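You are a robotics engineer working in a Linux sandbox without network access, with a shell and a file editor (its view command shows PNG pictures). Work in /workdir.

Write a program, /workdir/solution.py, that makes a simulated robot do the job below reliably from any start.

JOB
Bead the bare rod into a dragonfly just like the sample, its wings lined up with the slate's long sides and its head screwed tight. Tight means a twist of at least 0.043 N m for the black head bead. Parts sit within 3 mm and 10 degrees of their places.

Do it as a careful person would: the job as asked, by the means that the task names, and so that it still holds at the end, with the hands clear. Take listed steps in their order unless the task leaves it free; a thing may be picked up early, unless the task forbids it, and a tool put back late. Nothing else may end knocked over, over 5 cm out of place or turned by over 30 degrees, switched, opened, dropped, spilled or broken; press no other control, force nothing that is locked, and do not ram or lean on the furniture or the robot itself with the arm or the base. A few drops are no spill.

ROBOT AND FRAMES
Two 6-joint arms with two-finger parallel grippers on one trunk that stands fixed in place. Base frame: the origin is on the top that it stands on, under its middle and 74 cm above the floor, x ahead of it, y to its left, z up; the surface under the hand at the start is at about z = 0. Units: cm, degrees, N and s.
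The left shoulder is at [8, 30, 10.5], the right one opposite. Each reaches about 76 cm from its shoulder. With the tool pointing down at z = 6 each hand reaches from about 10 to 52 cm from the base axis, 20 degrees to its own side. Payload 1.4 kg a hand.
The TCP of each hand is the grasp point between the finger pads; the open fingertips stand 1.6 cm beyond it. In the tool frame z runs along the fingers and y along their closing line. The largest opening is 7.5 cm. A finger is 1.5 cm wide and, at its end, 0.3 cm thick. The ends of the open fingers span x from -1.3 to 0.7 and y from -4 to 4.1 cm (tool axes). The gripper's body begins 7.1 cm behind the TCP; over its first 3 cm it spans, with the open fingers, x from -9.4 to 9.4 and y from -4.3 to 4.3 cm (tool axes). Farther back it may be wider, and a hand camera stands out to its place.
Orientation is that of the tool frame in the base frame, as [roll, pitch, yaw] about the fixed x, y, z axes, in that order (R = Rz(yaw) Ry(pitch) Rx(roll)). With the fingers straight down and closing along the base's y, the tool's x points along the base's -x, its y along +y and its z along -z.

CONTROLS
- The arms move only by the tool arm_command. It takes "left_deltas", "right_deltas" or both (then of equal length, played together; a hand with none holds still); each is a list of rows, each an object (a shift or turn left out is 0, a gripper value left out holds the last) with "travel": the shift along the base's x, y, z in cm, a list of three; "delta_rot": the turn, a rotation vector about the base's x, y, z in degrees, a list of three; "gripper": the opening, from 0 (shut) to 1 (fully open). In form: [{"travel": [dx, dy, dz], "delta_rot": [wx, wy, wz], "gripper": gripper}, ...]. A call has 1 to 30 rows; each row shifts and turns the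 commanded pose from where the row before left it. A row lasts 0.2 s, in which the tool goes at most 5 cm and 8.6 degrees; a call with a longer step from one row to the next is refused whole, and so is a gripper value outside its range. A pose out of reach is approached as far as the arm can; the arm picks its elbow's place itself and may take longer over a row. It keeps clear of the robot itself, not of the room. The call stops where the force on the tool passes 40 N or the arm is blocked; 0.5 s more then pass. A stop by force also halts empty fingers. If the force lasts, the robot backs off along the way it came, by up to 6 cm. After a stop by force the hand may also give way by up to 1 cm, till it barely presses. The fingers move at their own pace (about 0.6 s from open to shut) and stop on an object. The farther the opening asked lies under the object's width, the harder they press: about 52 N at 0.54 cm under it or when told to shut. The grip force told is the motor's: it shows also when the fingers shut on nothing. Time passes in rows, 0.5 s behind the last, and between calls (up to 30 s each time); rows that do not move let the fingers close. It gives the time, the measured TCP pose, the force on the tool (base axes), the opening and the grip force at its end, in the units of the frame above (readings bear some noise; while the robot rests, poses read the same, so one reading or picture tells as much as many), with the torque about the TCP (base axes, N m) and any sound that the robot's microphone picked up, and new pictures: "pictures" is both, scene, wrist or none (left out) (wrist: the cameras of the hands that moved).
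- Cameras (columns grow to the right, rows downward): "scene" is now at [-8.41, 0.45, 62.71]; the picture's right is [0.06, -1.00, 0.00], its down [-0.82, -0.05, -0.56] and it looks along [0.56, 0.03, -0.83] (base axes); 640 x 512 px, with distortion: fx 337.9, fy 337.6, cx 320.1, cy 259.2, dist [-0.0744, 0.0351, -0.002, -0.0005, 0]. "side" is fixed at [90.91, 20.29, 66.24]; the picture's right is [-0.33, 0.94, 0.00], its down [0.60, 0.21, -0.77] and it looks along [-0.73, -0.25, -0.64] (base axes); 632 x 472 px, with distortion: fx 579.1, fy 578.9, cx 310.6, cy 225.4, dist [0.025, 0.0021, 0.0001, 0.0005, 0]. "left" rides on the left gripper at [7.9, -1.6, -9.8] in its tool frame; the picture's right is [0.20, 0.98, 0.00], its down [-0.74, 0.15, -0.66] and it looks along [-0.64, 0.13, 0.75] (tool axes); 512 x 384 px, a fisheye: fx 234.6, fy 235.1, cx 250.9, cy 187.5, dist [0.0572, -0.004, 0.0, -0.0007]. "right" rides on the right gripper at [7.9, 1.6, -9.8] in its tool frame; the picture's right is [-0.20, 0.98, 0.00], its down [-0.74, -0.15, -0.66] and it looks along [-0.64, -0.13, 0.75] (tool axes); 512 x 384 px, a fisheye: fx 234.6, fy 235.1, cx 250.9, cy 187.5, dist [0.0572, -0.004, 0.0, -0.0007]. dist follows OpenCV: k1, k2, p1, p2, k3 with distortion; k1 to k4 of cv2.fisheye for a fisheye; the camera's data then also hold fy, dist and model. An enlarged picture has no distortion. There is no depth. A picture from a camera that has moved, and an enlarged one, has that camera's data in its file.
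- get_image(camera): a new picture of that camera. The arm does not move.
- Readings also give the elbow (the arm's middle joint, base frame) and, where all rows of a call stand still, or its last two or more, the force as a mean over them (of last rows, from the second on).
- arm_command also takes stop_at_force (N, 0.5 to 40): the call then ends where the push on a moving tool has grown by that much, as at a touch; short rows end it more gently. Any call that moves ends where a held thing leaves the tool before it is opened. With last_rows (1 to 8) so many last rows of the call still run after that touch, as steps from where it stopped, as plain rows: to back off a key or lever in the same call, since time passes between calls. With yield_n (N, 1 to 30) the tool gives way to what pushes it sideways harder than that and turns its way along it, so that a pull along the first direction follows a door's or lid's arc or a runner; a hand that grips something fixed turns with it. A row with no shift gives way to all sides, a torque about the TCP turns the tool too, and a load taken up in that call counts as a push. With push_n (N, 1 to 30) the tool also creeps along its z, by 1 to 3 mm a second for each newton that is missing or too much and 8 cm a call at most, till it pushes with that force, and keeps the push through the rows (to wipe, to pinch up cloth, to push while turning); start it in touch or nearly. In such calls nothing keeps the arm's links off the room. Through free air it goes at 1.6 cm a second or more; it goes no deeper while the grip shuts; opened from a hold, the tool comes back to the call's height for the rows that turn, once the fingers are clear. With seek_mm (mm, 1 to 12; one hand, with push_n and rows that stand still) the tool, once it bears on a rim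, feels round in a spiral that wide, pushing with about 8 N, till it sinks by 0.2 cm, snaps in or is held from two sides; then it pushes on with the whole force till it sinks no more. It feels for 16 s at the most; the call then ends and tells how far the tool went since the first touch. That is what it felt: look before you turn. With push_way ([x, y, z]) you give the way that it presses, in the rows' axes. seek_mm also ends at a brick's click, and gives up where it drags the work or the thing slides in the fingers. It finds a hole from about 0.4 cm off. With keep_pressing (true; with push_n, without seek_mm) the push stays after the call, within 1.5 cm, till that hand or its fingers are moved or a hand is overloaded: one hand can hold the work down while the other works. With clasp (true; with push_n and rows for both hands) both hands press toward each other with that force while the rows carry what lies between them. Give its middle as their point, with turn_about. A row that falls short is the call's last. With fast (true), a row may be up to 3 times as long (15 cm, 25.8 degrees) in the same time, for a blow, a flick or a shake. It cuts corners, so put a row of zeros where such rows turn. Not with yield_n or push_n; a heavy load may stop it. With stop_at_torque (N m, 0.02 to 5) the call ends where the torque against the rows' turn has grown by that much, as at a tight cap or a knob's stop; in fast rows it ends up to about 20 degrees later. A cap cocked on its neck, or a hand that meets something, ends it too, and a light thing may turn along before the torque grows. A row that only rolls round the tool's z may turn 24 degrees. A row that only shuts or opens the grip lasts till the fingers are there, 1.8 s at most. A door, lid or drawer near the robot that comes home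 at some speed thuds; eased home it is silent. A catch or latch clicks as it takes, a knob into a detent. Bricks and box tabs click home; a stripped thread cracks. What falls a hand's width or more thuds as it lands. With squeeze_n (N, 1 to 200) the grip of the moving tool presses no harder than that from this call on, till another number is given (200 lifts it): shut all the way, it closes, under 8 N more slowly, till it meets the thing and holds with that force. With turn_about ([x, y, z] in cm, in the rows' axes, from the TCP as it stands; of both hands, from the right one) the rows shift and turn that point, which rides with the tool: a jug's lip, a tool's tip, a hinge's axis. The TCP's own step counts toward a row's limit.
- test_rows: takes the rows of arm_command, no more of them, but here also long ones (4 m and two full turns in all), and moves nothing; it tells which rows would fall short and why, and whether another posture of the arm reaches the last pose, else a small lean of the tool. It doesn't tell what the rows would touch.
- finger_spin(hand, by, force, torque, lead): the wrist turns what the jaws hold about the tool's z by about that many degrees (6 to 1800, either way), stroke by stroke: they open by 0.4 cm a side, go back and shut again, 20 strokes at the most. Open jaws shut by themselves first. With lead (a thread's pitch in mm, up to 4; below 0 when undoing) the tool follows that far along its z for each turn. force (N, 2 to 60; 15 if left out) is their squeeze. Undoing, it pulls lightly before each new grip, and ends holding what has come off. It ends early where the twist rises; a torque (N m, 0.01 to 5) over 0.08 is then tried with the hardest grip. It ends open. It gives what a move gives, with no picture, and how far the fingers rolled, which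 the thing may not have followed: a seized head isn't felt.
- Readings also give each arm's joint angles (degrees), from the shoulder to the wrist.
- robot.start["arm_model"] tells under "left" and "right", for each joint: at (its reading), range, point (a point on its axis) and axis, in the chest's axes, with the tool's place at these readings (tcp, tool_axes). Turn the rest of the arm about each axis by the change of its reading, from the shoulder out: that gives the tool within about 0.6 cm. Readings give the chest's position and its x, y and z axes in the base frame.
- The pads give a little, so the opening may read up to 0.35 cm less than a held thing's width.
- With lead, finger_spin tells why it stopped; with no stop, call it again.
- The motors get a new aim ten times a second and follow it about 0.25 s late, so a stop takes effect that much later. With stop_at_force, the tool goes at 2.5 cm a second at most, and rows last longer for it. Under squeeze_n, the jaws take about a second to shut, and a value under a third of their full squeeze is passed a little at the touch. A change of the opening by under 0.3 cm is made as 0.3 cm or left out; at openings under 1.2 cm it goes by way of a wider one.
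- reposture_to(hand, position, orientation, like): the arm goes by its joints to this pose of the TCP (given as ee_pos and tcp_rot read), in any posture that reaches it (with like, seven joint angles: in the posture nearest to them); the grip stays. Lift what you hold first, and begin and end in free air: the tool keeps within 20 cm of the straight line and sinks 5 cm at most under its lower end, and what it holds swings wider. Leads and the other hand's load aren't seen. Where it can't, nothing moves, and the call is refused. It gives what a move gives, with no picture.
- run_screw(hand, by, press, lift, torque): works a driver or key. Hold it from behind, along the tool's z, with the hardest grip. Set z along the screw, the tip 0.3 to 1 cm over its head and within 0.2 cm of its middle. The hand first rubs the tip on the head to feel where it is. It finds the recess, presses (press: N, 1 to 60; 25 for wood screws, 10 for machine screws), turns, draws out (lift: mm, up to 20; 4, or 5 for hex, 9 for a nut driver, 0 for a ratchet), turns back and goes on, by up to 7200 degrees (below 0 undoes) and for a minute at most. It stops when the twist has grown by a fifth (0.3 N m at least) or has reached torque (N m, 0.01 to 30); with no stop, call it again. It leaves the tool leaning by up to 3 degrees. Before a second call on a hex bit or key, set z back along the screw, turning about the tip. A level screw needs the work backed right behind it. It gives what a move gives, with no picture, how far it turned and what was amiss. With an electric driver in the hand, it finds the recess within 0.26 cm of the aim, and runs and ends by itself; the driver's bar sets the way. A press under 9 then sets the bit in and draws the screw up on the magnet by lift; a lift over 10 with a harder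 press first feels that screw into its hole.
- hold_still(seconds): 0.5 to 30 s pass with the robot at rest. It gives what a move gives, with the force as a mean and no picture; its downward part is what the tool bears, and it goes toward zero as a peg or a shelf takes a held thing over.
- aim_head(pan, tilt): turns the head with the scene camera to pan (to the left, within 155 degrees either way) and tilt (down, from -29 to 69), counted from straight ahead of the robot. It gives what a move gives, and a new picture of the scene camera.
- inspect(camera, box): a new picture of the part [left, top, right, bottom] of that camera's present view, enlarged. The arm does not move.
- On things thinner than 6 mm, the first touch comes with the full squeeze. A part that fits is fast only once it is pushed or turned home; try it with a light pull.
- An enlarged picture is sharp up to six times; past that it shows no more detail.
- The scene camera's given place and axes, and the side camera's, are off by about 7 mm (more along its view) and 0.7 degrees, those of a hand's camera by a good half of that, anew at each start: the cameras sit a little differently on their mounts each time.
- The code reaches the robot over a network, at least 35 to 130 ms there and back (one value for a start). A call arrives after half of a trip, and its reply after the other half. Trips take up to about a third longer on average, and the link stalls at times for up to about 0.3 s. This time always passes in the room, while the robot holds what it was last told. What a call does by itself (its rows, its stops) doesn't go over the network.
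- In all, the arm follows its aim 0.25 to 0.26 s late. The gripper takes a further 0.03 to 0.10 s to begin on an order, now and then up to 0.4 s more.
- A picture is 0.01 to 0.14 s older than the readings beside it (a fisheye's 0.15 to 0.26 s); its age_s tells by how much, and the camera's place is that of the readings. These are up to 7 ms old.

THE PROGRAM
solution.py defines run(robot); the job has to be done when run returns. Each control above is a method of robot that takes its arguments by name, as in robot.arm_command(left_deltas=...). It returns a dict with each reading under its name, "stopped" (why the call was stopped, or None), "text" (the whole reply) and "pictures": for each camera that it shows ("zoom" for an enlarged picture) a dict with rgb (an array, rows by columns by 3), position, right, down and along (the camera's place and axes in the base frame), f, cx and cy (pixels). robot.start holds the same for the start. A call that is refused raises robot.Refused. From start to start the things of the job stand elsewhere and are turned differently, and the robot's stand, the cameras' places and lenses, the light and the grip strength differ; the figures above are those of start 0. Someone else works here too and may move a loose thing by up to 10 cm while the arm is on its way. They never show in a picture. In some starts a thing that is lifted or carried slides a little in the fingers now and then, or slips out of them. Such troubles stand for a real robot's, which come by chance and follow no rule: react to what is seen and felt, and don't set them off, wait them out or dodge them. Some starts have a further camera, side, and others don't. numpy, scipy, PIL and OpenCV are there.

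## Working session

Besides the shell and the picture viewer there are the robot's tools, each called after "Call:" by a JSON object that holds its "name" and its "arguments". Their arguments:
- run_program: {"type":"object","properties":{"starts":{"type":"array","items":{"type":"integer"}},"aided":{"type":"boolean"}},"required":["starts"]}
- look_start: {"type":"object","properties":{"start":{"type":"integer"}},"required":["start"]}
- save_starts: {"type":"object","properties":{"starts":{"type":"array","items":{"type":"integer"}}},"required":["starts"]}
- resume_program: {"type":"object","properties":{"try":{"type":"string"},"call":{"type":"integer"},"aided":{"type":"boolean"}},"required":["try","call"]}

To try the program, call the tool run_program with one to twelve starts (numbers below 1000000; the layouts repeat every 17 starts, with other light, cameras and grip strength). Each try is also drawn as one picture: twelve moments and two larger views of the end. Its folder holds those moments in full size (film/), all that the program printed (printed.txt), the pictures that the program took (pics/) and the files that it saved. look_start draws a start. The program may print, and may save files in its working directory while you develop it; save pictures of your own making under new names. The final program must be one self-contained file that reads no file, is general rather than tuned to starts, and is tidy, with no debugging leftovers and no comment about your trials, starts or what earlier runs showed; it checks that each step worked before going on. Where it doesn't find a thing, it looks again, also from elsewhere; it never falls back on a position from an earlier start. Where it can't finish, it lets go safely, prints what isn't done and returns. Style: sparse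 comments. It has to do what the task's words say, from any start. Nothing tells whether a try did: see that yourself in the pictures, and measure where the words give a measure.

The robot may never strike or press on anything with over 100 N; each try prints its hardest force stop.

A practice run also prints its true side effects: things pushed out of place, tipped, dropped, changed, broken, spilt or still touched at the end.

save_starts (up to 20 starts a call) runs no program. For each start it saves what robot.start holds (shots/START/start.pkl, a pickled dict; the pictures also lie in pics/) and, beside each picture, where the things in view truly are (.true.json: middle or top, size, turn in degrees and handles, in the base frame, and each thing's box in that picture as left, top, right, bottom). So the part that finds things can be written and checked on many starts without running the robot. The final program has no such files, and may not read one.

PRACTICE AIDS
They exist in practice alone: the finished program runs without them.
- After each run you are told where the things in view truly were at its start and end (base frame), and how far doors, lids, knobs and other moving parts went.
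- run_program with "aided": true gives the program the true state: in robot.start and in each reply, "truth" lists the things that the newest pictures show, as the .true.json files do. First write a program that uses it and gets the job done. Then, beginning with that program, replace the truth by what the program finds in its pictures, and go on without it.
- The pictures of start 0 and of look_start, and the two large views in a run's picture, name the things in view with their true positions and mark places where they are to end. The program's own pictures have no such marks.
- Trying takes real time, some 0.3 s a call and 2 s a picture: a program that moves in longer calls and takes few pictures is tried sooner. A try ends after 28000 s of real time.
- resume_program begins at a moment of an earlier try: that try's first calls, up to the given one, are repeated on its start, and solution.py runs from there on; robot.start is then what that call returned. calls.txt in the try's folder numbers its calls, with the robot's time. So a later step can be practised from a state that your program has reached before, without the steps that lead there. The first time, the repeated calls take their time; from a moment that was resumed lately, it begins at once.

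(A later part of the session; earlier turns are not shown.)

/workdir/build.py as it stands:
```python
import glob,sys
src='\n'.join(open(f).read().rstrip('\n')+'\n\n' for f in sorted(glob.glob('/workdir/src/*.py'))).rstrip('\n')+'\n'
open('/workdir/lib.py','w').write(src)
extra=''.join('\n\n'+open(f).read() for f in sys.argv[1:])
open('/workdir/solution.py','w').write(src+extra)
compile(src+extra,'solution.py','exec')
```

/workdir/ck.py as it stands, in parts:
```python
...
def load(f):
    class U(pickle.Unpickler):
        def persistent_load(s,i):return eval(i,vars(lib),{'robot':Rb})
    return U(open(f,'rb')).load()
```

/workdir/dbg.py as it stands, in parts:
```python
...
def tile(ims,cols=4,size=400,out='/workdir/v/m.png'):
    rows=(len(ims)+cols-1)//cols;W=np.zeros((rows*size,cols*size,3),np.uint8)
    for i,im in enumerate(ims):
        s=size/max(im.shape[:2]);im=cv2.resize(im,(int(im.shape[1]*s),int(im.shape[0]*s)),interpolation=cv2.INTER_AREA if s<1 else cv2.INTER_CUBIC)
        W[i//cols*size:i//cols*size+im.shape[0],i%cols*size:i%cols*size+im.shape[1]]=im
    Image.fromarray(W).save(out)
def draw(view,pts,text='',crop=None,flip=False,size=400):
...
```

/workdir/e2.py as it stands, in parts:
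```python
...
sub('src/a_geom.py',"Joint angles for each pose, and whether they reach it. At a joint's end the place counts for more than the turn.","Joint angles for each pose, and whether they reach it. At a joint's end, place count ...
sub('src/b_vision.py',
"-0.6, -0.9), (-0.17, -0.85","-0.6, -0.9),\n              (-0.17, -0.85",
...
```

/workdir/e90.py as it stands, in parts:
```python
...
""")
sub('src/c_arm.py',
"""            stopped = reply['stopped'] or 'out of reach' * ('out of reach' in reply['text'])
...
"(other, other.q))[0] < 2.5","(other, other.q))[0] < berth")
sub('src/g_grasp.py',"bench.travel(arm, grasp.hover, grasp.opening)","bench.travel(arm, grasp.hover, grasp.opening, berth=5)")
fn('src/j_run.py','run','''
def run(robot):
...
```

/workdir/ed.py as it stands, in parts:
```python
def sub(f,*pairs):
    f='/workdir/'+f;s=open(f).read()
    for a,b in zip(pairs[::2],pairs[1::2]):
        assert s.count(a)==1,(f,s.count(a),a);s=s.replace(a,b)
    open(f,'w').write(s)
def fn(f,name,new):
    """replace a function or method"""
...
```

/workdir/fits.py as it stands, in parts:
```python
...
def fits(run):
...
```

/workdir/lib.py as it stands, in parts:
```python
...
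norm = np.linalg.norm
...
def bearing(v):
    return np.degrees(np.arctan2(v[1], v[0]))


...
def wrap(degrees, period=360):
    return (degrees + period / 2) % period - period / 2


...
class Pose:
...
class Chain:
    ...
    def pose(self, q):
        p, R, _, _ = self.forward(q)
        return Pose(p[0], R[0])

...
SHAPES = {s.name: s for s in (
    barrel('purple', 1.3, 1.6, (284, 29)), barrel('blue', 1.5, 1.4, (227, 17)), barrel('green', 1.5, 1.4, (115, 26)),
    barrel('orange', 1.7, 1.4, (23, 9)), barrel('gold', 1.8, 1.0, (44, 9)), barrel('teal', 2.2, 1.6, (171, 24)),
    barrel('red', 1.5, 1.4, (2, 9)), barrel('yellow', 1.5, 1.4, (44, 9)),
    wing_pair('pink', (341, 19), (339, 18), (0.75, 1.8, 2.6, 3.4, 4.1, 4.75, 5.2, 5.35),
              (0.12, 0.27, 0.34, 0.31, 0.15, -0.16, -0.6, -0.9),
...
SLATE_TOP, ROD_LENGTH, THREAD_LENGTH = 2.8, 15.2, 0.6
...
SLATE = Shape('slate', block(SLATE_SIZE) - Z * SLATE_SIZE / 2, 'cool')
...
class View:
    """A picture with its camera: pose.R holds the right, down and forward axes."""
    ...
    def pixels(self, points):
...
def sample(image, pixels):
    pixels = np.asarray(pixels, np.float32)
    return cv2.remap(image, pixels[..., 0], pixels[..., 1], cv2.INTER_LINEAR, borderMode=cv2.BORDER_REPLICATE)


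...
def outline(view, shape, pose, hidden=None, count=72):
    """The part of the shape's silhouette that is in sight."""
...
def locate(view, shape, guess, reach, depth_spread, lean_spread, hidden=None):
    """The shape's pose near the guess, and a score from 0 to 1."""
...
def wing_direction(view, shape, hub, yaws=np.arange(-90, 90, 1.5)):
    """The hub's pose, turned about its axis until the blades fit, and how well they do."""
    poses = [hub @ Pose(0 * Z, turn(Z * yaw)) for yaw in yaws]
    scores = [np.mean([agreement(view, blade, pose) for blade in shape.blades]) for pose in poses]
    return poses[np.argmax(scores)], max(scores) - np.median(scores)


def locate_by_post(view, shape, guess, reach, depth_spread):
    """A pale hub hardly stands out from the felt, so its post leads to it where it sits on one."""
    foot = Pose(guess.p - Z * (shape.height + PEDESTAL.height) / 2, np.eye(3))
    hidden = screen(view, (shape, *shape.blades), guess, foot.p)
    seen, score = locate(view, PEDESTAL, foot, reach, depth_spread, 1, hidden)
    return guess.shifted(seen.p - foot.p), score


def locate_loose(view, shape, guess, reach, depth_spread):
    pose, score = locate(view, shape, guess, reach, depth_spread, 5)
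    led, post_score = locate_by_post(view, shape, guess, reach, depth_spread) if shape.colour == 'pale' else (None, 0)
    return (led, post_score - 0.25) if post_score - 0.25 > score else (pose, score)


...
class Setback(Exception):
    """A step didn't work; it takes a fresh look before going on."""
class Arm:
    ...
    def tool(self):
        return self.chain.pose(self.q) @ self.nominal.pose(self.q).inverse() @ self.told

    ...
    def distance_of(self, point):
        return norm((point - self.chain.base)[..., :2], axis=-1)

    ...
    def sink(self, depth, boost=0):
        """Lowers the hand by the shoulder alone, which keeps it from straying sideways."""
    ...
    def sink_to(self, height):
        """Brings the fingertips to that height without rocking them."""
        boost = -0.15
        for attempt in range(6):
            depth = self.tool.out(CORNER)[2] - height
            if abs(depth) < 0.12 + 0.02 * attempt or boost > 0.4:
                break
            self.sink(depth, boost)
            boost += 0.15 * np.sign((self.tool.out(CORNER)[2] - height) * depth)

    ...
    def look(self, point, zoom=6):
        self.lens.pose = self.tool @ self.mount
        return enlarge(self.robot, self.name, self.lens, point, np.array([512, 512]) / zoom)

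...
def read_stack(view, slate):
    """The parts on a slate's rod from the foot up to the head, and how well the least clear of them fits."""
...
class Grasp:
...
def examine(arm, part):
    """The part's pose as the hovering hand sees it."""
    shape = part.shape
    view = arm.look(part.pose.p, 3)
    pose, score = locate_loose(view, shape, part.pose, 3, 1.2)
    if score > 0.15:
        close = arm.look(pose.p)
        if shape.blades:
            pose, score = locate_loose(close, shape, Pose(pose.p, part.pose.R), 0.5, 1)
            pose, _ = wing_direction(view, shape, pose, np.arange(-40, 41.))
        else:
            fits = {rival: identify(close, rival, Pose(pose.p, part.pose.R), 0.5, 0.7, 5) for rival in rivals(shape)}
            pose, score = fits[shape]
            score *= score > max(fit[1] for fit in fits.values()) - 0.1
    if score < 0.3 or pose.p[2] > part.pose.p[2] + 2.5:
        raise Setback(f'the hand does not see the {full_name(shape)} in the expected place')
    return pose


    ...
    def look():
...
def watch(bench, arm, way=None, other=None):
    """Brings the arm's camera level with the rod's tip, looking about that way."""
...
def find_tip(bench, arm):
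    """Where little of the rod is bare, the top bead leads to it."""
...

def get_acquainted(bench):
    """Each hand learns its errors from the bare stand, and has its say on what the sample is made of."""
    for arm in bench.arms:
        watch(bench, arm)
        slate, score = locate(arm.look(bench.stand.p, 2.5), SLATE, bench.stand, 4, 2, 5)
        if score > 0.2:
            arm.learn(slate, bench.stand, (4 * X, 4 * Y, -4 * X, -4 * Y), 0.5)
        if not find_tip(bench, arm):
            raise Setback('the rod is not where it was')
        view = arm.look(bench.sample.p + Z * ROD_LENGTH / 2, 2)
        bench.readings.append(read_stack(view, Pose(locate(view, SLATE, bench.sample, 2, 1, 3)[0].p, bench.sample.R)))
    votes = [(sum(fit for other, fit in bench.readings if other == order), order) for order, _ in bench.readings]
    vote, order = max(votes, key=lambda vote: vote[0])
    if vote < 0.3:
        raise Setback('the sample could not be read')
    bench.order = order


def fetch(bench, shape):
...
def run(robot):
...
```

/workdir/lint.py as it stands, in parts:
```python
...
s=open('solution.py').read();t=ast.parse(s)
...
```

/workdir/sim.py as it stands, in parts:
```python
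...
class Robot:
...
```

Call:
{"name": "run_program", "arguments": {"starts": [123,124,141,158,175,140], "aided": true}}

```text
start 123: the program ran to its end; ended at 47 s after 32 calls; force stops 0; side effects: none; picture: runs/036_start123/film.png
truly, at the start (base frame, cm): slate rod stand middle [42.2, 4.5, 9.5], turned 2.0 degrees; purple bead middle [61.8, 5.0, 1.8], turned 117.0 degrees; blue bead middle [47.5, 17.1, 1.7], turned 76.0 degrees; green bead middle [23.2, -8.2, 1.7], turned 167.0 degrees; blue bead middle [15.3, 14.6, 1.7], turned -75.0 degrees; green bead middle [63.1, 0.1, 1.7], turned -98.0 degrees; orange bead middle [32.1, 22.7, 0.7], turned 14.0 degrees; gold spacer bead middle [34.2, 2.5, 1.5], turned -126.0 degrees; pink wing pair middle [22.4, 6.8, 2.2], turned 20.0 degrees; large teal bead middle [42.2, -6.9, 1.8], turned 155.0 degrees; white wing pair middle [24.8, 14.4, 3.5], turned 2.0 degrees; gold spacer bead middle [48.9, -11.5, 0.5], turned -136.0 degrees; black head bead middle [52.8, -3.0, 2.0], turned -123.0 degrees; sample dragonfly middle [58.3, 15.1, 10.2], turned 2.0 degrees; cream bead board middle [42.2, 5.5, 1.5], turned 2.0 degrees; red bead middle [27.0, -3.1, 1.7], turned 2.0 degrees
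truly, at the end (base frame, cm): slate rod stand middle [42.2, 4.5, 9.5], turned 2.0 degrees; purple bead middle [61.8, 5.0, 1.8], turned 117.0 degrees; blue bead middle [47.5, 17.1, 1.7], turned 76.0 degrees; green bead middle [23.2, -8.2, 1.7], turned 167.0 degrees; blue bead middle [15.3, 14.6, 1.7], turned -75.0 degrees; green bead middle [63.1, 0.1, 1.7], turned -98.0 degrees; orange bead middle [32.1, 22.7, 0.7], turned 14.0 degrees; gold spacer bead middle [34.2, 2.5, 1.5], turned -126.0 degrees; pink wing pair middle [22.4, 6.8, 2.2], turned 20.0 degrees; large teal bead middle [42.2, -6.9, 1.8], turned 155.0 degrees; white wing pair middle [24.8, 14.4, 3.5], turned 2.0 degrees; gold spacer bead middle [48.9, -11.5, 0.5], turned -136.0 degrees; black head bead middle [52.8, -3.0, 2.0], turned -123.0 degrees; yellow bead middle [58.8, 3.6, 1.7], turned 2.0 degrees; sample dragonfly middle [58.3, 15.1, 10.2], turned 2.0 degrees; cream bead board middle [42.2, 5.5, 1.5], turned 2.0 degrees
[('publgrblgrorgopitewhgohe', 0.65), ('publgrblgrorgoyewhwhwhhe', 0.26), ('publgrblgrorgopitewhgohe', 0.59)]

start 124: the program ran to its end; ended at 41 s after 31 calls; force stops 0; side effects: none; picture: runs/036_start124/film.png
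truly, at the start (base frame, cm): slate rod stand middle [42.5, -5.5, 9.5], turned -180.0 degrees; purple bead middle [35.7, -14.5, 1.8], turned 127.0 degrees; blue bead middle [41.4, -20.6, 1.7], turned 91.0 degrees; green bead middle [65.5, -6.0, 1.7], turned -5.0 degrees; blue bead middle [35.5, 6.8, 1.7], turned 139.0 degrees; green bead middle [40.3, 2.1, 1.7], turned 132.0 degrees; orange bead middle [43.6, -16.1, 1.7], turned 19.0 degrees; gold spacer bead middle [53.2, -7.1, 1.5], turned -34.0 degrees; pink wing pair middle [64.8, -22.6, 1.7], turned 45.0 degrees; large teal bead middle [28.2, 5.8, 1.8], turned -56.0 degrees; white wing pair middle [59.5, -16.0, 3.5], turned 180.0 degrees; gold spacer bead middle [13.9, -8.2, 1.5], turned -59.0 degrees; black head bead middle [23.4, 9.2, 1.0], turned 70.0 degrees; sample dragonfly middle [26.0, -15.5, 10.2], turned 180.0 degrees; cream bead board middle [42.5, -6.5, 1.5], turned 180.0 degrees; yellow bead middle [26.0, -4.0, 1.7], turned 180.0 degrees
truly, at the end (base frame, cm): slate rod stand middle [42.5, -5.5, 9.5], turned -180.0 degrees; purple bead middle [35.7, -14.5, 1.8], turned 127.0 degrees; blue bead middle [41.4, -20.6, 1.7], turned 91.0 degrees; green bead middle [65.5, -6.0, 1.7], turned -5.0 degrees; blue bead middle [35.5, 6.8, 1.7], turned 139.0 degrees; green bead middle [40.3, 2.1, 1.7], turned 132.0 degrees; orange bead middle [43.6, -16.1, 1.7], turned 19.0 degrees; gold spacer bead middle [53.2, -7.1, 1.5], turned -34.0 degrees; pink wing pair middle [64.8, -22.6, 1.7], turned 45.0 degrees; large teal bead middle [28.2, 5.8, 1.8], turned -56.0 degrees; white wing pair middle [59.5, -16.0, 3.5], turned 180.0 degrees; gold spacer bead middle [13.9, -8.2, 1.5], turned -59.0 degrees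; black head bead middle [23.4, 9.2, 1.0], turned 70.0 degrees; red bead middle [58.0, 1.5, 1.7], turned 180.0 degrees; cream bead board middle [42.5, -6.5, 1.5], turned 180.0 degrees; sample dragonfly middle [26.0, -15.5, 10.2], turned 180.0 degrees
[('publgrblgrorgopitewhgohe', 0.54), ('whblgrblgrorgopitewhyehe', 0.46), ('whwhwhwhwhwhwhwhwhyewhwhhe', 0.55)]

start 141: the program ran to its end; ended at 47 s after 32 calls; force stops 0; side effects: none; picture: runs/036_start141/film.png
truly, at the start (base frame, cm): slate rod stand middle [42.5, -5.5, 9.5], turned -180.0 degrees; purple bead middle [35.7, -14.5, 1.8], turned 127.0 degrees; blue bead middle [41.4, -20.6, 1.7], turned 91.0 degrees; green bead middle [65.5, -6.0, 1.7], turned -5.0 degrees; blue bead middle [35.5, 6.8, 1.7], turned 139.0 degrees; green bead middle [40.3, 2.1, 1.7], turned 132.0 degrees; orange bead middle [43.6, -16.1, 1.7], turned 19.0 degrees; gold spacer bead middle [53.2, -7.1, 1.5], turned -34.0 degrees; pink wing pair middle [64.8, -22.6, 1.7], turned 45.0 degrees; large teal bead middle [28.2, 5.8, 1.8], turned -56.0 degrees; white wing pair middle [59.5, -16.0, 3.5], turned 180.0 degrees; gold spacer bead middle [13.9, -8.2, 1.5], turned -59.0 degrees; black head bead middle [23.4, 9.2, 1.0], turned 70.0 degrees; sample dragonfly middle [26.0, -15.5, 10.2], turned 180.0 degrees; cream bead board middle [42.5, -6.5, 1.5], turned 180.0 degrees; yellow bead middle [26.0, -4.0, 1.7], turned 180.0 degrees
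truly, at the end (base frame, cm): slate rod stand middle [42.5, -5.5, 9.5], turned -180.0 degrees; purple bead middle [35.7, -14.5, 1.8], turned 127.0 degrees; blue bead middle [41.4, -20.6, 1.7], turned 91.0 degrees; green bead middle [65.5, -6.0, 1.7], turned -5.0 degrees; blue bead middle [35.5, 6.8, 1.7], turned 139.0 degrees; green bead middle [40.3, 2.1, 1.7], turned 132.0 degrees; orange bead middle [43.6, -16.1, 1.7], turned 19.0 degrees; gold spacer bead middle [53.2, -7.1, 1.5], turned -34.0 degrees; pink wing pair middle [64.8, -22.6, 1.7], turned 45.0 degrees; large teal bead middle [28.2, 5.8, 1.8], turned -56.0 degrees; white wing pair middle [59.5, -16.0, 3.5], turned 180.0 degrees; gold spacer bead middle [13.9, -8.2, 1.5], turned -59.0 degrees; black head bead middle [23.4, 9.2, 1.0], turned 70.0 degrees; sample dragonfly middle [26.0, -15.5, 10.2], turned 180.0 degrees; cream bead board middle [42.5, -6.5, 1.5], turned 180.0 degrees; yellow bead middle [26.0, -4.0, 1.7], turned 180.0 degrees
[('publgrblgrorgopitewhgohe', 0.6), ('publgrblgrorgopitewhgohe', 0.94), ('blblteblgrorgopitewhgohe', 0.05)]

start 158: the program ran to its end; ended at 49 s after 32 calls; force stops 0; side effects: none; picture: runs/036_start158/film.png
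truly, at the start (base frame, cm): slate rod stand middle [42.5, -5.5, 9.5], turned -180.0 degrees; purple bead middle [35.7, -14.5, 1.8], turned 127.0 degrees; blue bead middle [41.4, -20.6, 1.7], turned 91.0 degrees; green bead middle [65.5, -6.0, 1.7], turned -5.0 degrees; blue bead middle [35.5, 6.8, 1.7], turned 139.0 degrees; green bead middle [40.3, 2.1, 1.7], turned 132.0 degrees; orange bead middle [43.6, -16.1, 1.7], turned 19.0 degrees; gold spacer bead middle [53.2, -7.1, 1.5], turned -34.0 degrees; pink wing pair middle [64.8, -22.6, 1.7], turned 45.0 degrees; large teal bead middle [28.2, 5.8, 1.8], turned -56.0 degrees; white wing pair middle [59.5, -16.0, 3.5], turned 180.0 degrees; gold spacer bead middle [13.9, -8.2, 1.5], turned -59.0 degrees; black head bead middle [23.4, 9.2, 1.0], turned 70.0 degrees; sample dragonfly middle [26.0, -15.5, 10.2], turned 180.0 degrees; cream bead board middle [42.5, -6.5, 1.5], turned 180.0 degrees; yellow bead middle [26.0, -4.0, 1.7], turned 180.0 degrees
truly, at the end (base frame, cm): slate rod stand middle [42.5, -5.5, 9.5], turned -180.0 degrees; purple bead middle [35.7, -14.5, 1.8], turned 127.0 degrees; blue bead middle [41.4, -20.6, 1.7], turned 91.0 degrees; green bead middle [65.5, -6.0, 1.7], turned -5.0 degrees; blue bead middle [35.5, 6.8, 1.7], turned 139.0 degrees; green bead middle [40.3, 2.1, 1.7], turned 132.0 degrees; orange bead middle [43.6, -16.1, 1.7], turned 19.0 degrees; gold spacer bead middle [53.2, -7.1, 1.5], turned -34.0 degrees; pink wing pair middle [64.8, -22.6, 1.7], turned 45.0 degrees; large teal bead middle [28.2, 5.8, 1.8], turned -56.0 degrees; white wing pair middle [59.5, -16.0, 3.5], turned 180.0 degrees; gold spacer bead middle [13.9, -8.2, 1.5], turned -59.0 degrees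; black head bead middle [23.4, 9.2, 1.0], turned 70.0 degrees; sample dragonfly middle [26.0, -15.5, 10.2], turned 180.0 degrees; cream bead board middle [42.5, -6.5, 1.5], turned 180.0 degrees; yellow bead middle [26.0, -4.0, 1.7], turned 180.0 degrees
[('publgrblgrorgopitewhgohe', 0.58), ('publgrblgrorgopitewhgohe', 0.9), ('whwhwhorgogopitetewhgogohe', 0.33)]

start 175: the program ran to its end; ended at 46 s after 32 calls; force stops 0; side effects: dfly sample is still touched; picture: runs/036_start175/film.png
truly, at the start (base frame, cm): slate rod stand middle [42.5, -5.5, 9.5], turned -180.0 degrees; purple bead middle [35.7, -14.5, 1.8], turned 127.0 degrees; blue bead middle [41.4, -20.6, 1.7], turned 91.0 degrees; green bead middle [65.5, -6.0, 1.7], turned -5.0 degrees; blue bead middle [35.5, 6.8, 1.7], turned 139.0 degrees; green bead middle [40.3, 2.1, 1.7], turned 132.0 degrees; orange bead middle [43.6, -16.1, 1.7], turned 19.0 degrees; gold spacer bead middle [53.2, -7.1, 1.5], turned -34.0 degrees; pink wing pair middle [64.8, -22.6, 1.7], turned 45.0 degrees; large teal bead middle [28.2, 5.8, 1.8], turned -56.0 degrees; white wing pair middle [59.5, -16.0, 3.5], turned 180.0 degrees; gold spacer bead middle [13.9, -8.2, 1.5], turned -59.0 degrees; black head bead middle [23.4, 9.2, 1.0], turned 70.0 degrees; sample dragonfly middle [26.0, -15.5, 10.2], turned 180.0 degrees; cream bead board middle [42.5, -6.5, 1.5], turned 180.0 degrees; yellow bead middle [26.0, -4.0, 1.7], turned 180.0 degrees
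truly, at the end (base frame, cm): slate rod stand middle [42.5, -5.5, 9.5], turned -180.0 degrees; purple bead middle [35.7, -14.5, 1.8], turned 127.0 degrees; blue bead middle [41.4, -20.6, 1.7], turned 91.0 degrees; green bead middle [65.5, -6.0, 1.7], turned -5.0 degrees; blue bead middle [35.5, 6.8, 1.7], turned 139.0 degrees; green bead middle [40.3, 2.1, 1.7], turned 132.0 degrees; orange bead middle [43.6, -16.1, 1.7], turned 19.0 degrees; gold spacer bead middle [53.2, -7.1, 1.5], turned -34.0 degrees; pink wing pair middle [64.8, -22.6, 1.7], turned 45.0 degrees; large teal bead middle [28.2, 5.8, 1.8], turned -56.0 degrees; white wing pair middle [59.5, -16.0, 3.5], turned -180.0 degrees; gold spacer bead middle [13.9, -8.2, 1.5], turned -59.0 degrees; black head bead middle [23.4, 9.2, 1.0], turned 70.0 degrees; sample dragonfly middle [26.0, -15.6, 10.2], turned 180.0 degrees; cream bead board middle [42.5, -6.5, 1.5], turned -180.0 degrees; yellow bead middle [26.0, -4.0, 1.7], turned -180.0 degrees
[('publgrblgrorgopitewhgohe', 0.63), ('publgrblgrorgopitewhgohe', 0.92), ('blwhblgrblgrorgopitewhhe', 0.11)]

start 140: the program ran to its end; ended at 47 s after 32 calls; force stops 0; side effects: none; picture: runs/036_start140/film.png
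truly, at the start (base frame, cm): slate rod stand middle [42.2, 4.5, 9.5], turned 2.0 degrees; purple bead middle [61.8, 5.0, 1.8], turned 117.0 degrees; blue bead middle [47.5, 17.1, 1.7], turned 76.0 degrees; green bead middle [23.2, -8.2, 1.7], turned 167.0 degrees; blue bead middle [15.3, 14.6, 1.7], turned -75.0 degrees; green bead middle [63.1, 0.1, 1.7], turned -98.0 degrees; orange bead middle [32.1, 22.7, 0.7], turned 14.0 degrees; gold spacer bead middle [34.2, 2.5, 1.5], turned -126.0 degrees; pink wing pair middle [22.4, 6.8, 2.2], turned 20.0 degrees; large teal bead middle [42.2, -6.9, 1.8], turned 155.0 degrees; white wing pair middle [24.8, 14.4, 3.5], turned 2.0 degrees; gold spacer bead middle [48.9, -11.5, 0.5], turned -136.0 degrees; black head bead middle [52.8, -3.0, 2.0], turned -123.0 degrees; sample dragonfly middle [58.3, 15.1, 10.2], turned 2.0 degrees; cream bead board middle [42.2, 5.5, 1.5], turned 2.0 degrees; red bead middle [27.0, -3.1, 1.7], turned 2.0 degrees
truly, at the end (base frame, cm): slate rod stand middle [42.2, 4.5, 9.5], turned 2.0 degrees; purple bead middle [61.8, 5.0, 1.8], turned 117.0 degrees; blue bead middle [47.5, 17.1, 1.7], turned 76.0 degrees; green bead middle [23.2, -8.2, 1.7], turned 167.0 degrees; blue bead middle [15.3, 14.6, 1.7], turned -75.0 degrees; green bead middle [63.1, 0.1, 1.7], turned -98.0 degrees; orange bead middle [32.1, 22.7, 0.7], turned 14.0 degrees; gold spacer bead middle [34.2, 2.5, 1.5], turned -126.0 degrees; pink wing pair middle [22.4, 6.8, 2.2], turned 20.0 degrees; large teal bead middle [42.2, -6.9, 1.8], turned 155.0 degrees; white wing pair middle [24.8, 14.4, 3.5], turned 2.0 degrees; gold spacer bead middle [48.9, -11.5, 0.5], turned -136.0 degrees; black head bead middle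 [52.8, -3.0, 2.0], turned -123.0 degrees; yellow bead middle [58.8, 3.6, 1.7], turned 2.0 degrees; sample dragonfly middle [58.3, 15.1, 10.2], turned 2.0 degrees; cream bead board middle [42.2, 5.5, 1.5], turned 2.0 degrees
[('publgrblgrorgopitewhgohe', 0.68), ('whwhpublgrblgrorgoyewhhe', 0.15), ('publgrblgrorgopitewhgohe', 0.56)]
```

```bash
cd /workdir && python build.py; for s in 123 124 141; do grep -av "^.*survey" runs/036_start$s/log.txt | cut -c1-420; done; cat show.py; ls runs/036_start123/dbg
```

```text
24#22 find_tip  L -> True [ 0.   -0.02  0.05]
34#27 find_tip  R -> True [-0.   -0.01 -0.05]
34#28 get_acquainted  -> None [('publgrblgrorgopitewhgohe', np.float32(0.65)), ('publgrblgrorgoyewhwhwhhe', np.float32(0.26)), ('publgrblgrorgopitewhgohe', np.float32(0.59))][array([-0.39,  0.1 ,  0.37,  0.75,  0.67,  0.3 ,  0.21,  0.42, -0.06]), array([ 0.19,  0.16,  0.08,  0.37,  0.46, -1.01, -0.03,  0.22,  0.03])]
34#28 choose_grasp  purple[62.71  5.28  1.68]z[0. 0. 1.]x0s1.25 -> G(1.2 l purple az-21 t35 sl0 w3.0) 
47#32 examine L purple[62.71  5.28  1.68]z[0. 0. 1.]x0s1.25 -> [62.12  5.29  2.15]z[ 0.   -0.03  1.  ]x-0 TRUE purple [61.8, 5.0, 1.8] y117.0 t0
25#22 find_tip  L -> True [ 0.1  -0.03  0.73]
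34#27 find_tip  R -> True [-0.01  0.02 -0.  ]
34#28 get_acquainted  -> None [('publgrblgrorgopitewhgohe', np.float32(0.54)), ('whblgrblgrorgopitewhyehe', np.float32(0.46)), ('whwhwhwhwhwhwhwhwhyewhwhhe', np.float32(0.55))][array([-0.27, -0.81, -0.18,  1.07,  1.34,  0.22, -1.62,  1.08,  0.17]), array([ 0.16, -0.15, -0.35, -0.24,  0.51, -1.04, -0.14,  0.15,  0.11])]
34#28 choose_grasp  white[ 60.93 -15.73   2.58]z[ 0. -0.  1.]x-0s0.84 -> G(1.1 r white az-0 t40 sl0 w3.2) 
40#31 examine R white[ 60.93 -15.73   2.58]z[ 0. -0.  1.]x-0s0.84 -> [ 62.04 -16.84   3.76]z[-0.02  0.03  1.  ]x-25 TRUE white [59.5, -16.0, 3.5] y180.0 t0
25#22 find_tip  L -> True [0.01 0.   0.03]
34#27 find_tip  R -> True [-0.    0.03  0.04]
34#28 get_acquainted  -> None [('publgrblgrorgopitewhgohe', np.float32(0.6)), ('publgrblgrorgopitewhgohe', np.float32(0.94)), ('blblteblgrorgopitewhgohe', np.float32(0.05))][array([ 0.06,  0.12,  0.15,  0.22, -0.01, -0.19, -0.03, -0.06, -0.03]), array([-0.02, -0.16, -0.27, -0.04,  0.95, -0.75, -0.06, -0.04,  0.1 ])]
34#28 choose_grasp  purple[ 35.93 -15.     1.73]z[-0. -0.  1.]x0s1.35 -> G(5.8 l purple az-91 t47 sl0 w3.0) 
46#32 examine L purple[ 35.93 -15.     1.73]z[-0. -0.  1.]x0s1.35 -> [ 35.37 -14.83   2.13]z[ 0.   -0.04  1.  ]x-0 TRUE purple [35.7, -14.5, 1.8] y127.0 t0
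import sys,glob,dbg,numpy as np
from PIL import Image
ims=[]
for arg in sys.argv[1:]:
    run,calls=arg.split(':');n,s=run.split('_');d=f'/workdir/runs/{int(n):03d}_start{s}'
    for c in calls.split(','):
        a,_,b=c.partition('-')
        for k in range(int(a),int(b or a)+1): ims+=[np.array(Image.open(f)) for f in sorted(glob.glob(f'{d}/dbg/{k:04d}_*'))]
ims=ims[:20];dbg.tile(ims,4 if len(ims)<13 else 5,360 if len(ims)<13 else 310)
0021_001_slate.jpg
0022_002_rod.jpg
0023_003_slate.jpg
0023_004_head.jpg
0026_005_slate.jpg
0027_006_rod.jpg
0028_007_slate.jpg
0028_008_head.jpg
0031_009_purple.jpg
0032_010_purple.jpg
raw1.pkl
raw19.pkl
raw2.pkl
raw21.pkl
raw22.pkl
raw23.pkl
raw26.pkl
raw27.pkl
raw28.pkl
raw3.pkl
raw31.pkl
raw32.pkl
raw4.pkl
```

```bash
cd /workdir && for s in 123 140 124 141 158 175; do grep -a "survey" runs/036_start$s/log.txt | cut -c1-330; done; grep -a -v survey runs/036_start175/log.txt | cut -c1-330|tail -3; tail -n2 runs/036_start175/moves.txt; for r in 035 036; do ls runs/${r}_start123/pics/*.json | tail -n 8 | xargs -n1 sh -c 'cat $0; echo'; done; rm -f v/m.png; python show.py 36_123:21-32 36_124:21-31
```

```text
10#19 survey [42.87  5.76  1.  ]z[0. 0. 1.]x2 [42.75  4.74  2.8 ]z[0. 0. 1.]x2 [] blue[48.2 17.4  1.6]t0s1.4 gold[35.   2.8  1.4]t0s1.3 green[63.9  0.4  1.6]t0s1.3 red[27.7 -2.8  1.7]t0s1.3 orange[32.8 23.   0.7]t0s1.3 blue[16.1 15.   1.6]t0s1.3 green[24.  -8.   1.6]t0s1.3 gold[ 49.6 -11.3   0.5]t0s1.3 yellow[59.5  3.9  1.7]t0s1
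10#19 survey [41.1   5.87  1.  ]z[0. 0. 1.]x3 [40.98  4.85  2.8 ]z[0. 0. 1.]x3 [] blue[46.4 17.5  1.6]t0s1.4 gold[33.2  2.8  1.4]t0s1.4 purple[60.8  5.6  1.7]t0s1.4 orange[30.9 23.   0.7]t0s1.3 blue[14.2 14.8  1.6]t0s1.3 red[26.  -2.9  1.7]t0s1.3 green[62.1  0.7  1.7]t0s1.3 teal[41.4 -6.6  1.7]t0s1.3 gold[ 48.  -11.1   0.5]t0s1.
10#19 survey [43.39 -6.15  1.  ]z[0. 0. 1.]x0 [43.25 -5.13  2.8 ]z[0. 0. 1.]x0 [] blue[36.4  7.2  1.6]t0s1.4 gold[14.8 -7.9  1.4]t0s1.4 yellow[27.  -3.7  1.6]t0s1.4 purple[ 36.7 -14.2   1.7]t0s1.3 green[41.3  2.5  1.6]t0s1.3 orange[ 44.6 -15.8   1.6]t0s1.3 teal[29.2  6.2  1.7]t0s1.3 red[58.9  1.9  1.7]t0s1.3 pink[ 65.9 -22.3   2
10#19 survey [42.71 -7.04  1.  ]z[0. 0. 1.]x-0 [42.58 -6.01  2.8 ]z[0. 0. 1.]x-1 [] blue[35.9  6.4  1.7]t0s1.4 pink[ 65.3 -23.5   1.9]t0s1.4 purple[ 35.9 -15.    1.7]t0s1.3 yellow[26.3 -4.4  1.7]t0s1.3 gold[14.1 -8.5  1.4]t0s1.3 green[40.6  1.6  1.7]t0s1.3 red[58.3  0.8  1.7]t0s1.3 orange[ 43.8 -16.7   1.7]t0s1.3 teal[28.6  5.4 
10#19 survey [43.36 -6.45  1.  ]z[0. 0. 1.]x-0 [43.22 -5.43  2.8 ]z[0. 0. 1.]x-0 [] blue[36.5  6.9  1.6]t0s1.4 pink[ 66.  -22.9   1.9]t0s1.4 purple[ 36.6 -14.4   1.7]t0s1.3 gold[14.8 -8.   1.4]t0s1.3 green[41.3  2.2  1.6]t0s1.3 yellow[26.9 -3.9  1.6]t0s1.3 orange[ 44.5 -16.1   1.6]t0s1.3 teal[29.2  6.   1.7]t0s1.3 red[59.   1.5 
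10#19 survey [41.9  -7.33  1.  ]z[0. 0. 1.]x0 [41.75 -6.3   2.8 ]z[0. 0. 1.]x0 [] blue[34.9  6.   1.7]t0s1.4 purple[ 35.2 -15.4   1.7]t0s1.3 yellow[25.4 -4.9  1.6]t0s1.3 pink[ 64.7 -23.5   1.9]t0s1.3 green[39.7  1.3  1.6]t0s1.3 gold[13.4 -9.2  1.4]t0s1.3 teal[27.6  5.   1.7]t0s1.2 red[57.4  0.8  1.7]t0s1.2 orange[ 43.1 -16.9   1
32#28 get_acquainted  -> None [('publgrblgrorgopitewhgohe', np.float32(0.63)), ('publgrblgrorgopitewhgohe', np.float32(0.92)), ('blwhblgrblgrorgopitewhhe', np.float32(0.11))][array([ 0.29,  0.21,  0.15,  0.11, -0.35, -0.47, -0.13, -0.3 , -0.04]), array([ 0.  , -0.15, -0.26, -0.01,  0.85, -0.72, -0.09, -0.03,  0.1 ])]
32#28 choose_grasp  purple[ 35.23 -15.37   1.73]z[-0.  0.  1.]x0s1.34 -> G(6.7 l purple az-86 t47 sl0 w3.0) 
44#32 examine L purple[ 35.23 -15.37   1.73]z[-0.  0.  1.]x0s1.34 -> [ 34.93 -15.35   2.07]z[ 0.01 -0.02  1.  ]x-0 TRUE purple [35.7, -14.5, 1.8] y127.0 t0
38#29 r travel/follow/_play q [-10.6 -51.9 116.3  64.6  88.4  -0.1] q-aim [ 0.5 -0.7  0.7 -1.4  0.1 -0.1] c [ 23.08 -33.04  23.03] w 7.5 f [-0. -1. -0.] dm [0.02 0.03 0.03]
44#30 l travel/follow/_play q [ 50.2  29.1  90.5  20.3  65.2 -25.5] q-aim [-0.1  0.1 -0.3  1.5  0.2  0.2] c [ 34.18 -13.66   4.42] w 3.05 f [ 0. -1. -0.] dm [-0.   -0.01  0.03]
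{"position": [17.26, 12.63, 22.02], "right": [0.2064, 0.9671, -0.1486], "down": [0.1127, 0.1273, 0.9854], "along": [0.972, -0.2202, -0.0827], "f": 446.2, "cx": 256.9, "cy": 472.0, "age_s": 0.256}
{"position": [17.26, 12.63, 22.02], "right": [0.2064, 0.9671, -0.1486], "down": [0.1127, 0.1273, 0.9854], "along": [0.972, -0.2202, -0.0827], "f": 632.1, "cx": 310.8, "cy": 341.0, "age_s": 0.254}
{"position": [17.26, 12.63, 22.02], "right": [0.2064, 0.9671, -0.1486], "down": [0.1127, 0.1273, 0.9854], "along": [0.972, -0.2202, -0.0827], "f": 332.7, "cx": 117.5, "cy": 338.2, "age_s": 0.245}
{"position": [17.44, -2.45, 21.64], "right": [-0.1847, 0.9736, 0.134], "down": [0.1192, -0.1132, 0.9864], "along": [0.9755, 0.1982, -0.0951], "f": 446.2, "cx": 265.5, "cy": 473.1, "age_s": 0.232}
{"position": [17.44, -2.45, 21.64], "right": [-0.1847, 0.9736, 0.1341], "down": [0.1192, -0.1132, 0.9864], "along": [0.9755, 0.1982, -0.0951], "f": 633.0, "cx": 215.0, "cy": 326.3, "age_s": 0.217}
{"position": [17.44, -2.45, 21.64], "right": [-0.1847, 0.9736, 0.1341], "down": [0.1191, -0.1133, 0.9864], "along": [0.9755, 0.1982, -0.0951], "f": 345.0, "cx": 158.9, "cy": 353.4, "age_s": 0.241}
{"position": [49.38, 8.44, 10.99], "right": [0.2686, 0.9538, -0.135], "down": [0.2465, 0.0675, 0.9668], "along": [0.9312, -0.293, -0.217], "f": 584.0, "cx": 250.6, "cy": 479.8, "age_s": 0.253}
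{"position": [49.26, 8.48, 10.92], "right": [0.2674, 0.9543, -0.1339], "down": [0.2532, 0.0645, 0.9653], "along": [0.9297, -0.2919, -0.2244], "f": 1343.6, "cx": 282.7, "cy": 474.4, "age_s": 0.24}
{"position": [17.24, 12.59, 22.14], "right": [0.2035, 0.9676, -0.1495], "down": [0.1081, 0.1294, 0.9856], "along": [0.9731, -0.2168, -0.0783], "f": 448.7, "cx": 255.4, "cy": 472.9, "age_s": 0.23}
{"position": [17.24, 12.59, 22.14], "right": [0.2037, 0.9676, -0.1494], "down": [0.1082, 0.1293, 0.9856], "along": [0.9731, -0.2169, -0.0784], "f": 630.9, "cx": 310.8, "cy": 347.4, "age_s": 0.261}
{"position": [17.24, 12.59, 22.14], "right": [0.2037, 0.9676, -0.1494], "down": [0.1083, 0.1293, 0.9856], "along": [0.9731, -0.2169, -0.0784], "f": 332.5, "cx": 119.3, "cy": 342.8, "age_s": 0.259}
{"position": [17.54, -2.41, 21.63], "right": [-0.1857, 0.9725, 0.1404], "down": [0.1142, -0.1206, 0.9862], "along": [0.9759, 0.1992, -0.0887], "f": 446.0, "cx": 268.5, "cy": 473.2, "age_s": 0.213}
{"position": [17.52, -2.4, 21.64], "right": [-0.1864, 0.9724, 0.1405], "down": [0.1143, -0.1206, 0.9861], "along": [0.9758, 0.2, -0.0886], "f": 635.9, "cx": 216.3, "cy": 332.9, "age_s": 0.225}
{"position": [17.52, -2.4, 21.64], "right": [-0.1864, 0.9724, 0.1406], "down": [0.1143, -0.1207, 0.9861], "along": [0.9758, 0.2, -0.0886], "f": 344.1, "cx": 161.1, "cy": 357.9, "age_s": 0.236}
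{"position": [48.87, 7.82, 10.1], "right": [0.2024, 0.9704, -0.1322], "down": [0.2681, 0.075, 0.9605], "along": [0.9419, -0.2299, -0.2449], "f": 602.8, "cx": 263.7, "cy": 432.3, "age_s": 0.256}
{"position": [48.87, 7.82, 10.1], "right": [0.2024, 0.9704, -0.1322], "down": [0.2681, 0.075, 0.9605], "along": [0.9419, -0.2299, -0.2449], "f": 1314.6, "cx": 285.9, "cy": 586.8, "age_s": 0.25}
```

View /workdir/v/m.png

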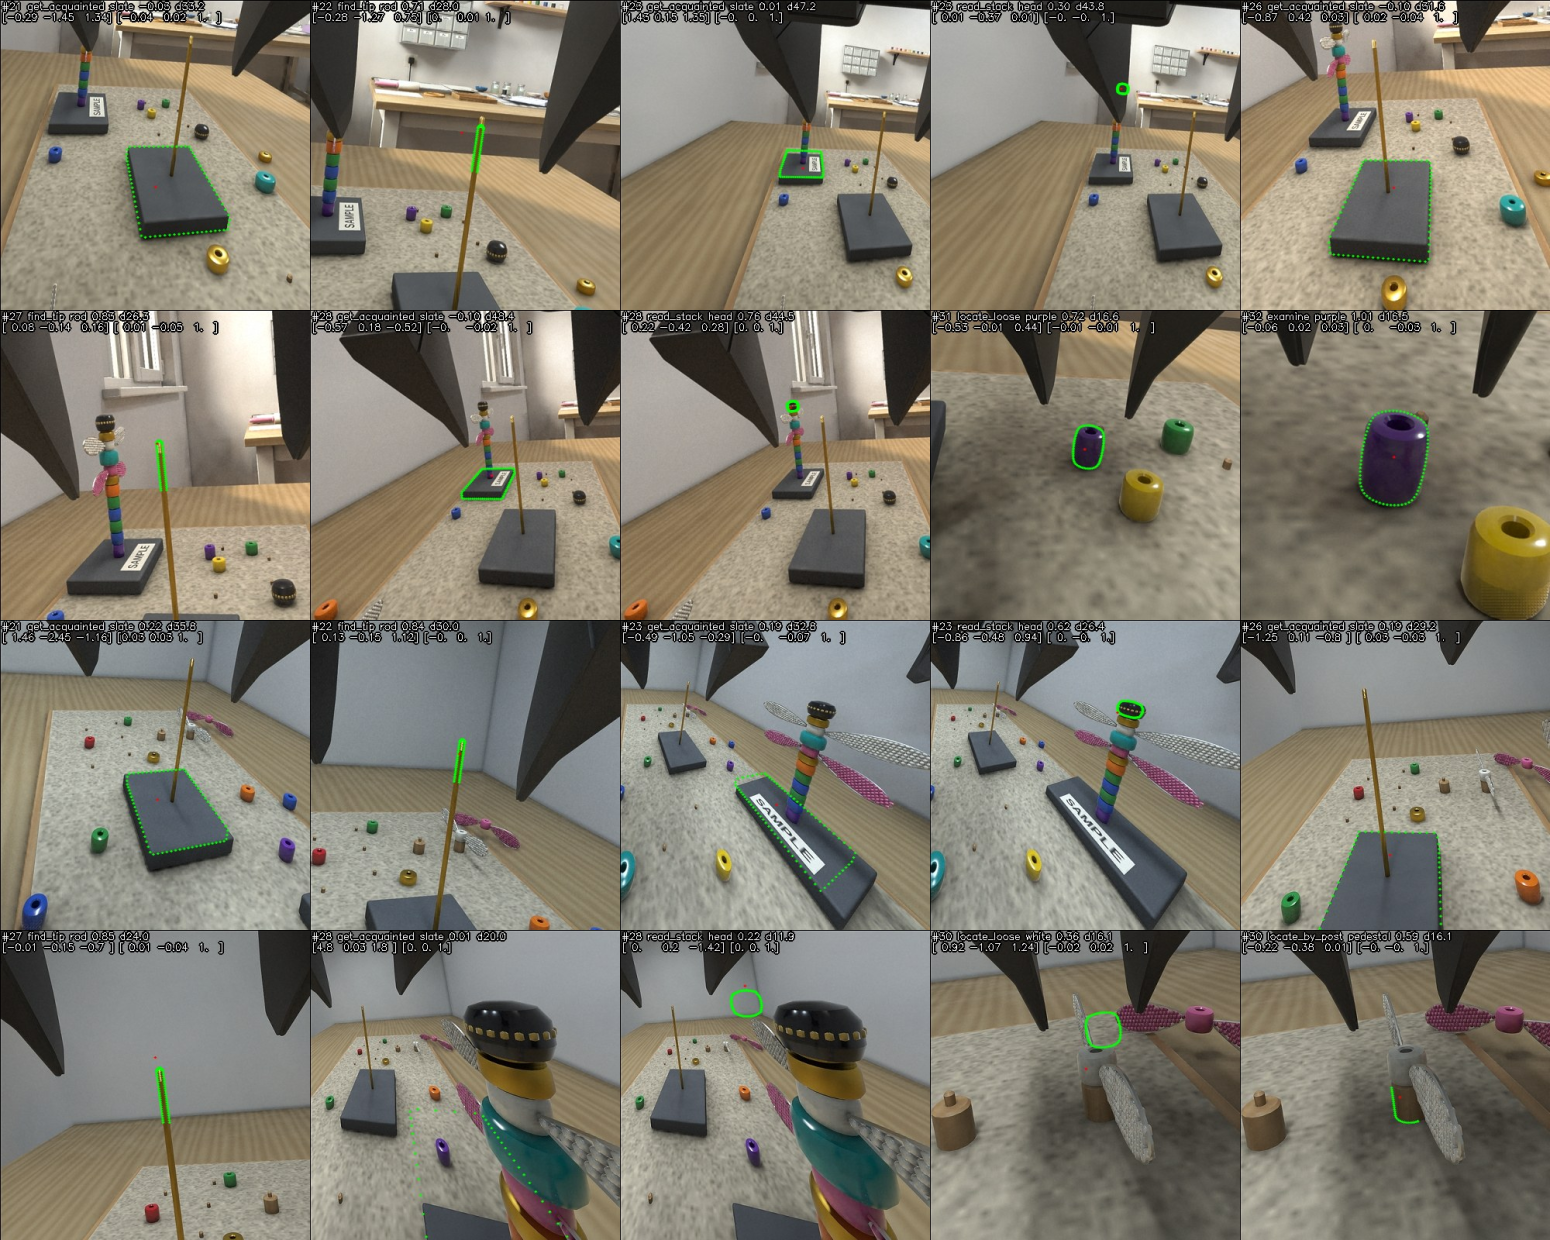

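```bash
cd /workdir && cat > e91.py <<'EOF'
from ed import *
fn('src/j_run.py','get_acquainted','''
def get_acquainted(bench):
    """Each hand learns its errors from the bare rod, and has its say on what the sample is made of."""
    def vote(order):
        lacking = sum(max(0, order.count(s) - sum(part.shape is s for part in bench.parts)) for s in SHAPES.values())
        return sum(fit for other, fit in bench.readings if other == order) * 0.6 ** lacking

    for arm in bench.arms:
        watch(bench, arm)
        if not find_tip(bench, arm):
            raise Setback('the rod is not where it was')
        view = arm.look(bench.sample.p + Z * ROD_LENGTH / 2, 2)
        bench.readings.append(read_stack(view, Pose(locate(view, SLATE, bench.sample, 2, 1, 3)[0].p, bench.sample.R)))
    orders = [order for order, _ in bench.readings if all(order.count(s) == 1 for s in order if s.blades)]
    if not orders or max(map(vote, orders)) < 0.12:
        raise Setback('the sample could not be read')
    bench.order = max(orders, key=vote)
''')
fn('src/b_vision.py','locate_loose','''
def locate_loose(view, shape, guess, reach, depth_spread, wide=None):
    """Where a pale hub and its post disagree, the blades in the wide view decide."""
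    fit = locate(view, shape, guess, reach, depth_spread, 5)
    if shape.colour != 'pale':
        return fit
    led, score = locate_by_post(view, shape, guess, reach, depth_spread)
    return max(fit, (led, score - 0.2), key=lambda fit: fit[1] + wing_direction(wide or view, shape, fit[0])[1])
''')
sub('src/g_grasp.py',"Pose(pose.p, part.pose.R), 0.5, 1)","Pose(pose.p, part.pose.R), 0.5, 1, view)")
sub('src/c_arm.py','''        """Brings the fingertips to that height without rocking them."""
        boost = -0.15
''','''        """Brings the fingertips to that height without rocking them."""
        boost, overshoot = -0.15, np.interp(self.distance_of(self.tool.p), [22, 45], [0.25, 0])
''',"self.sink(depth, boost)\n","self.sink(depth - overshoot * (depth > 0.55), boost)\n")
EOF
PYTHONPATH=. python e91.py && python build.py && python lint.py
cat > t63.py <<'EOF'
from lib import *
import glob,pickle,dbg
from PIL import Image
def raw(d,c):
    j,f,ce,p,R,T=pickle.load(open(f'{d}/dbg/raw{c}.pkl','rb'))
    return View({'rgb':cv2.imdecode(j,1)[...,::-1],'f':f[0],'cx':ce[0],'cy':ce[1]},Pose(p,R))
ims=[]
for f in sorted(glob.glob('runs/03[0-6]*/fits.pkl')+glob.glob('runs/028*/fits.pkl'))[::-1]:
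    h=open(f,'rb');d=f[:-9]
    while 1:
        try:e=pickle.load(h)
        except Exception:break
        if e[3]=='white' and e[-1] in('examine','locate_loose') and e[6][0]==3:
            try:v=raw(d,e[1])
            except Exception:continue
            g=Pose(*e[5]);S=SHAPES['white']
            a=locate(v,S,g,3,1.2,5);b=locate_by_post(v,S,g,3,1.2);p,s=locate_loose(v,S,g,3,1.2)
            t=f'{d[5:]} hub {a[1]:.2f}+{wing_direction(v,S,a[0])[1]:.2f} post {b[1]:.2f}+{wing_direction(v,S,b[0])[1]:.2f} apart {norm(a[0].p-b[0].p):.1f}'
            try:
                c=raw(d,e[1]+1);p,s=locate_loose(c,S,Pose(p.p,g.R),.5,1,v)
            except Exception:pass
            p,w=wing_direction(v,S,p,np.arange(-40,41.));print(t,f'final {s:.2f} w{w:.2f}',(p.p-g.p).round(1),round(wrap(bearing(p.R[:,0])-bearing(g.R[:,0]))))
            ims.append(dbg.draw(v,[v.pixels(outline(v,S.whole,p)[0]),v.pixels(g.p)],f'{d[5:]} {s:.2f} {w:.2f}',flip=v.pose.R[2,1]>0,size=400));break
dbg.tile(ims[:28],7,260)
EOF
cat > sim2.py <<'EOF'
"""smoke test with forced stops: python sim2.py layout rate"""
import sim,sys,lib,numpy as np,traceback,builtins
rng=np.random.default_rng(int(sys.argv[1]));rate=float(sys.argv[2]);f=sim.Robot.arm_command
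def g(s,**k):
    r=f(s,**k)
    if rng.random()<rate:
        r['stopped']='forced'
        for a in s.A.values():
            if a.name+'_deltas' in k:a.cmd=a.chain.pose(a.q);a.aim=a.q.copy()
    return r
sim.Robot.arm_command=g
W=sim.W=sim.Robot(int(sys.argv[1]));lib.run(W);print('on',len(W.on),W.t)
EOF
rm -f v/m.png; (timeout 100 python sim2.py 4 0.02 > o1.txt 2>&1; timeout 60 python sim2.py 7 0.3 >> o1.txt 2>&1) & timeout 150 python t63.py; wait; cat o1.txt | uniq -c
```

```text
036_start124 hub 0.36+0.10 post 0.58+0.21 apart 1.8 final 0.37 w0.60 [-1.3 -0.3  0.7] 0
033_start67 hub 0.41+0.36 post 0.58+0.36 apart 0.5 final 0.38 w0.51 [-0.5  0.1  0.3] 1
033_start64 hub 0.44+0.46 post 0.54+0.31 apart 0.5 final 0.43 w0.32 [-0.3 -0.3  0.1] -1
033_start59 hub 0.51+0.44 post 0.56+0.29 apart 0.7 final 0.46 w0.50 [-0.3 -0.3 -0. ] 0
033_start55 hub 0.52+0.50 post 0.59+0.32 apart 0.5 final 0.48 w0.39 [-0.3 -0.2  0.1] 0
033_start54 hub 0.31+0.49 post 0.69+0.44 apart 0.4 final 0.41 w0.57 [-0.2  0.  -0. ] 1
033_start53 hub 0.39+0.50 post 0.68+0.50 apart 0.7 final 0.38 w0.50 [-0.3  0.3  0. ] 1
033_start51 hub 0.51+0.44 post 0.52+0.22 apart 0.6 final 0.46 w0.34 [-0.2 -0.1  0.1] 2
028_start48 hub 0.52+0.42 post 0.49+0.43 apart 0.7 final 0.49 w0.44 [-0.2 -0.4  0.2] 0
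028_start47 hub 0.52+0.45 post 0.49+0.28 apart 0.7 final 0.49 w0.46 [-0.4 -0.5  0.1] 1
028_start45 hub 0.53+0.43 post 0.60+0.45 apart 0.7 final 0.51 w0.64 [-0.4 -0.2  0.2] -1
028_start44 hub 0.52+0.42 post 0.66+0.30 apart 0.5 final 0.50 w0.48 [-0.1 -0.3  0. ] 2
028_start43 hub 0.43+0.55 post 0.61+0.40 apart 0.6 final 0.40 w0.37 [-0.6  0.   0.4] 2
028_start41 hub 0.52+0.37 post 0.66+0.26 apart 0.4 final 0.49 w0.44 [-0.3 -0.5 -0.3] 1
028_start39 hub 0.49+0.50 post 0.39+0.51 apart 0.6 final 0.48 w0.60 [-0.7  0.2  0.4] 0
028_start37 hub 0.46+0.43 post 0.66+0.40 apart 0.5 final 0.42 w0.50 [-0.5 -0.1  0.3] 2
028_start35 hub 0.54+0.40 post 0.54+0.40 apart 0.8 final 0.51 w0.50 [-0.1 -0.2  0.1] 0
      1 Setback: the left arm was held up: forced.
      2 Setback: the right arm was held up: forced.
      1 The dragonfly is finished.
      1 on 12 647.5999999999993
      1 Setback: the right arm was held up: forced.
      1 Setback: the left arm was held up: forced.
      1 Setback: the right arm was held up: forced.
      1 Setback: the left arm was held up: forced.
      4 Setback: the right arm was held up: forced.
      1 Not done: the rod lacks the purple bead, blue bead, green bead, blue bead, green bead, orange bead, gold bead, pink wings, teal bead, white wings, gold bead, black head bead.
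      1 on 0 82.60000000000004
```

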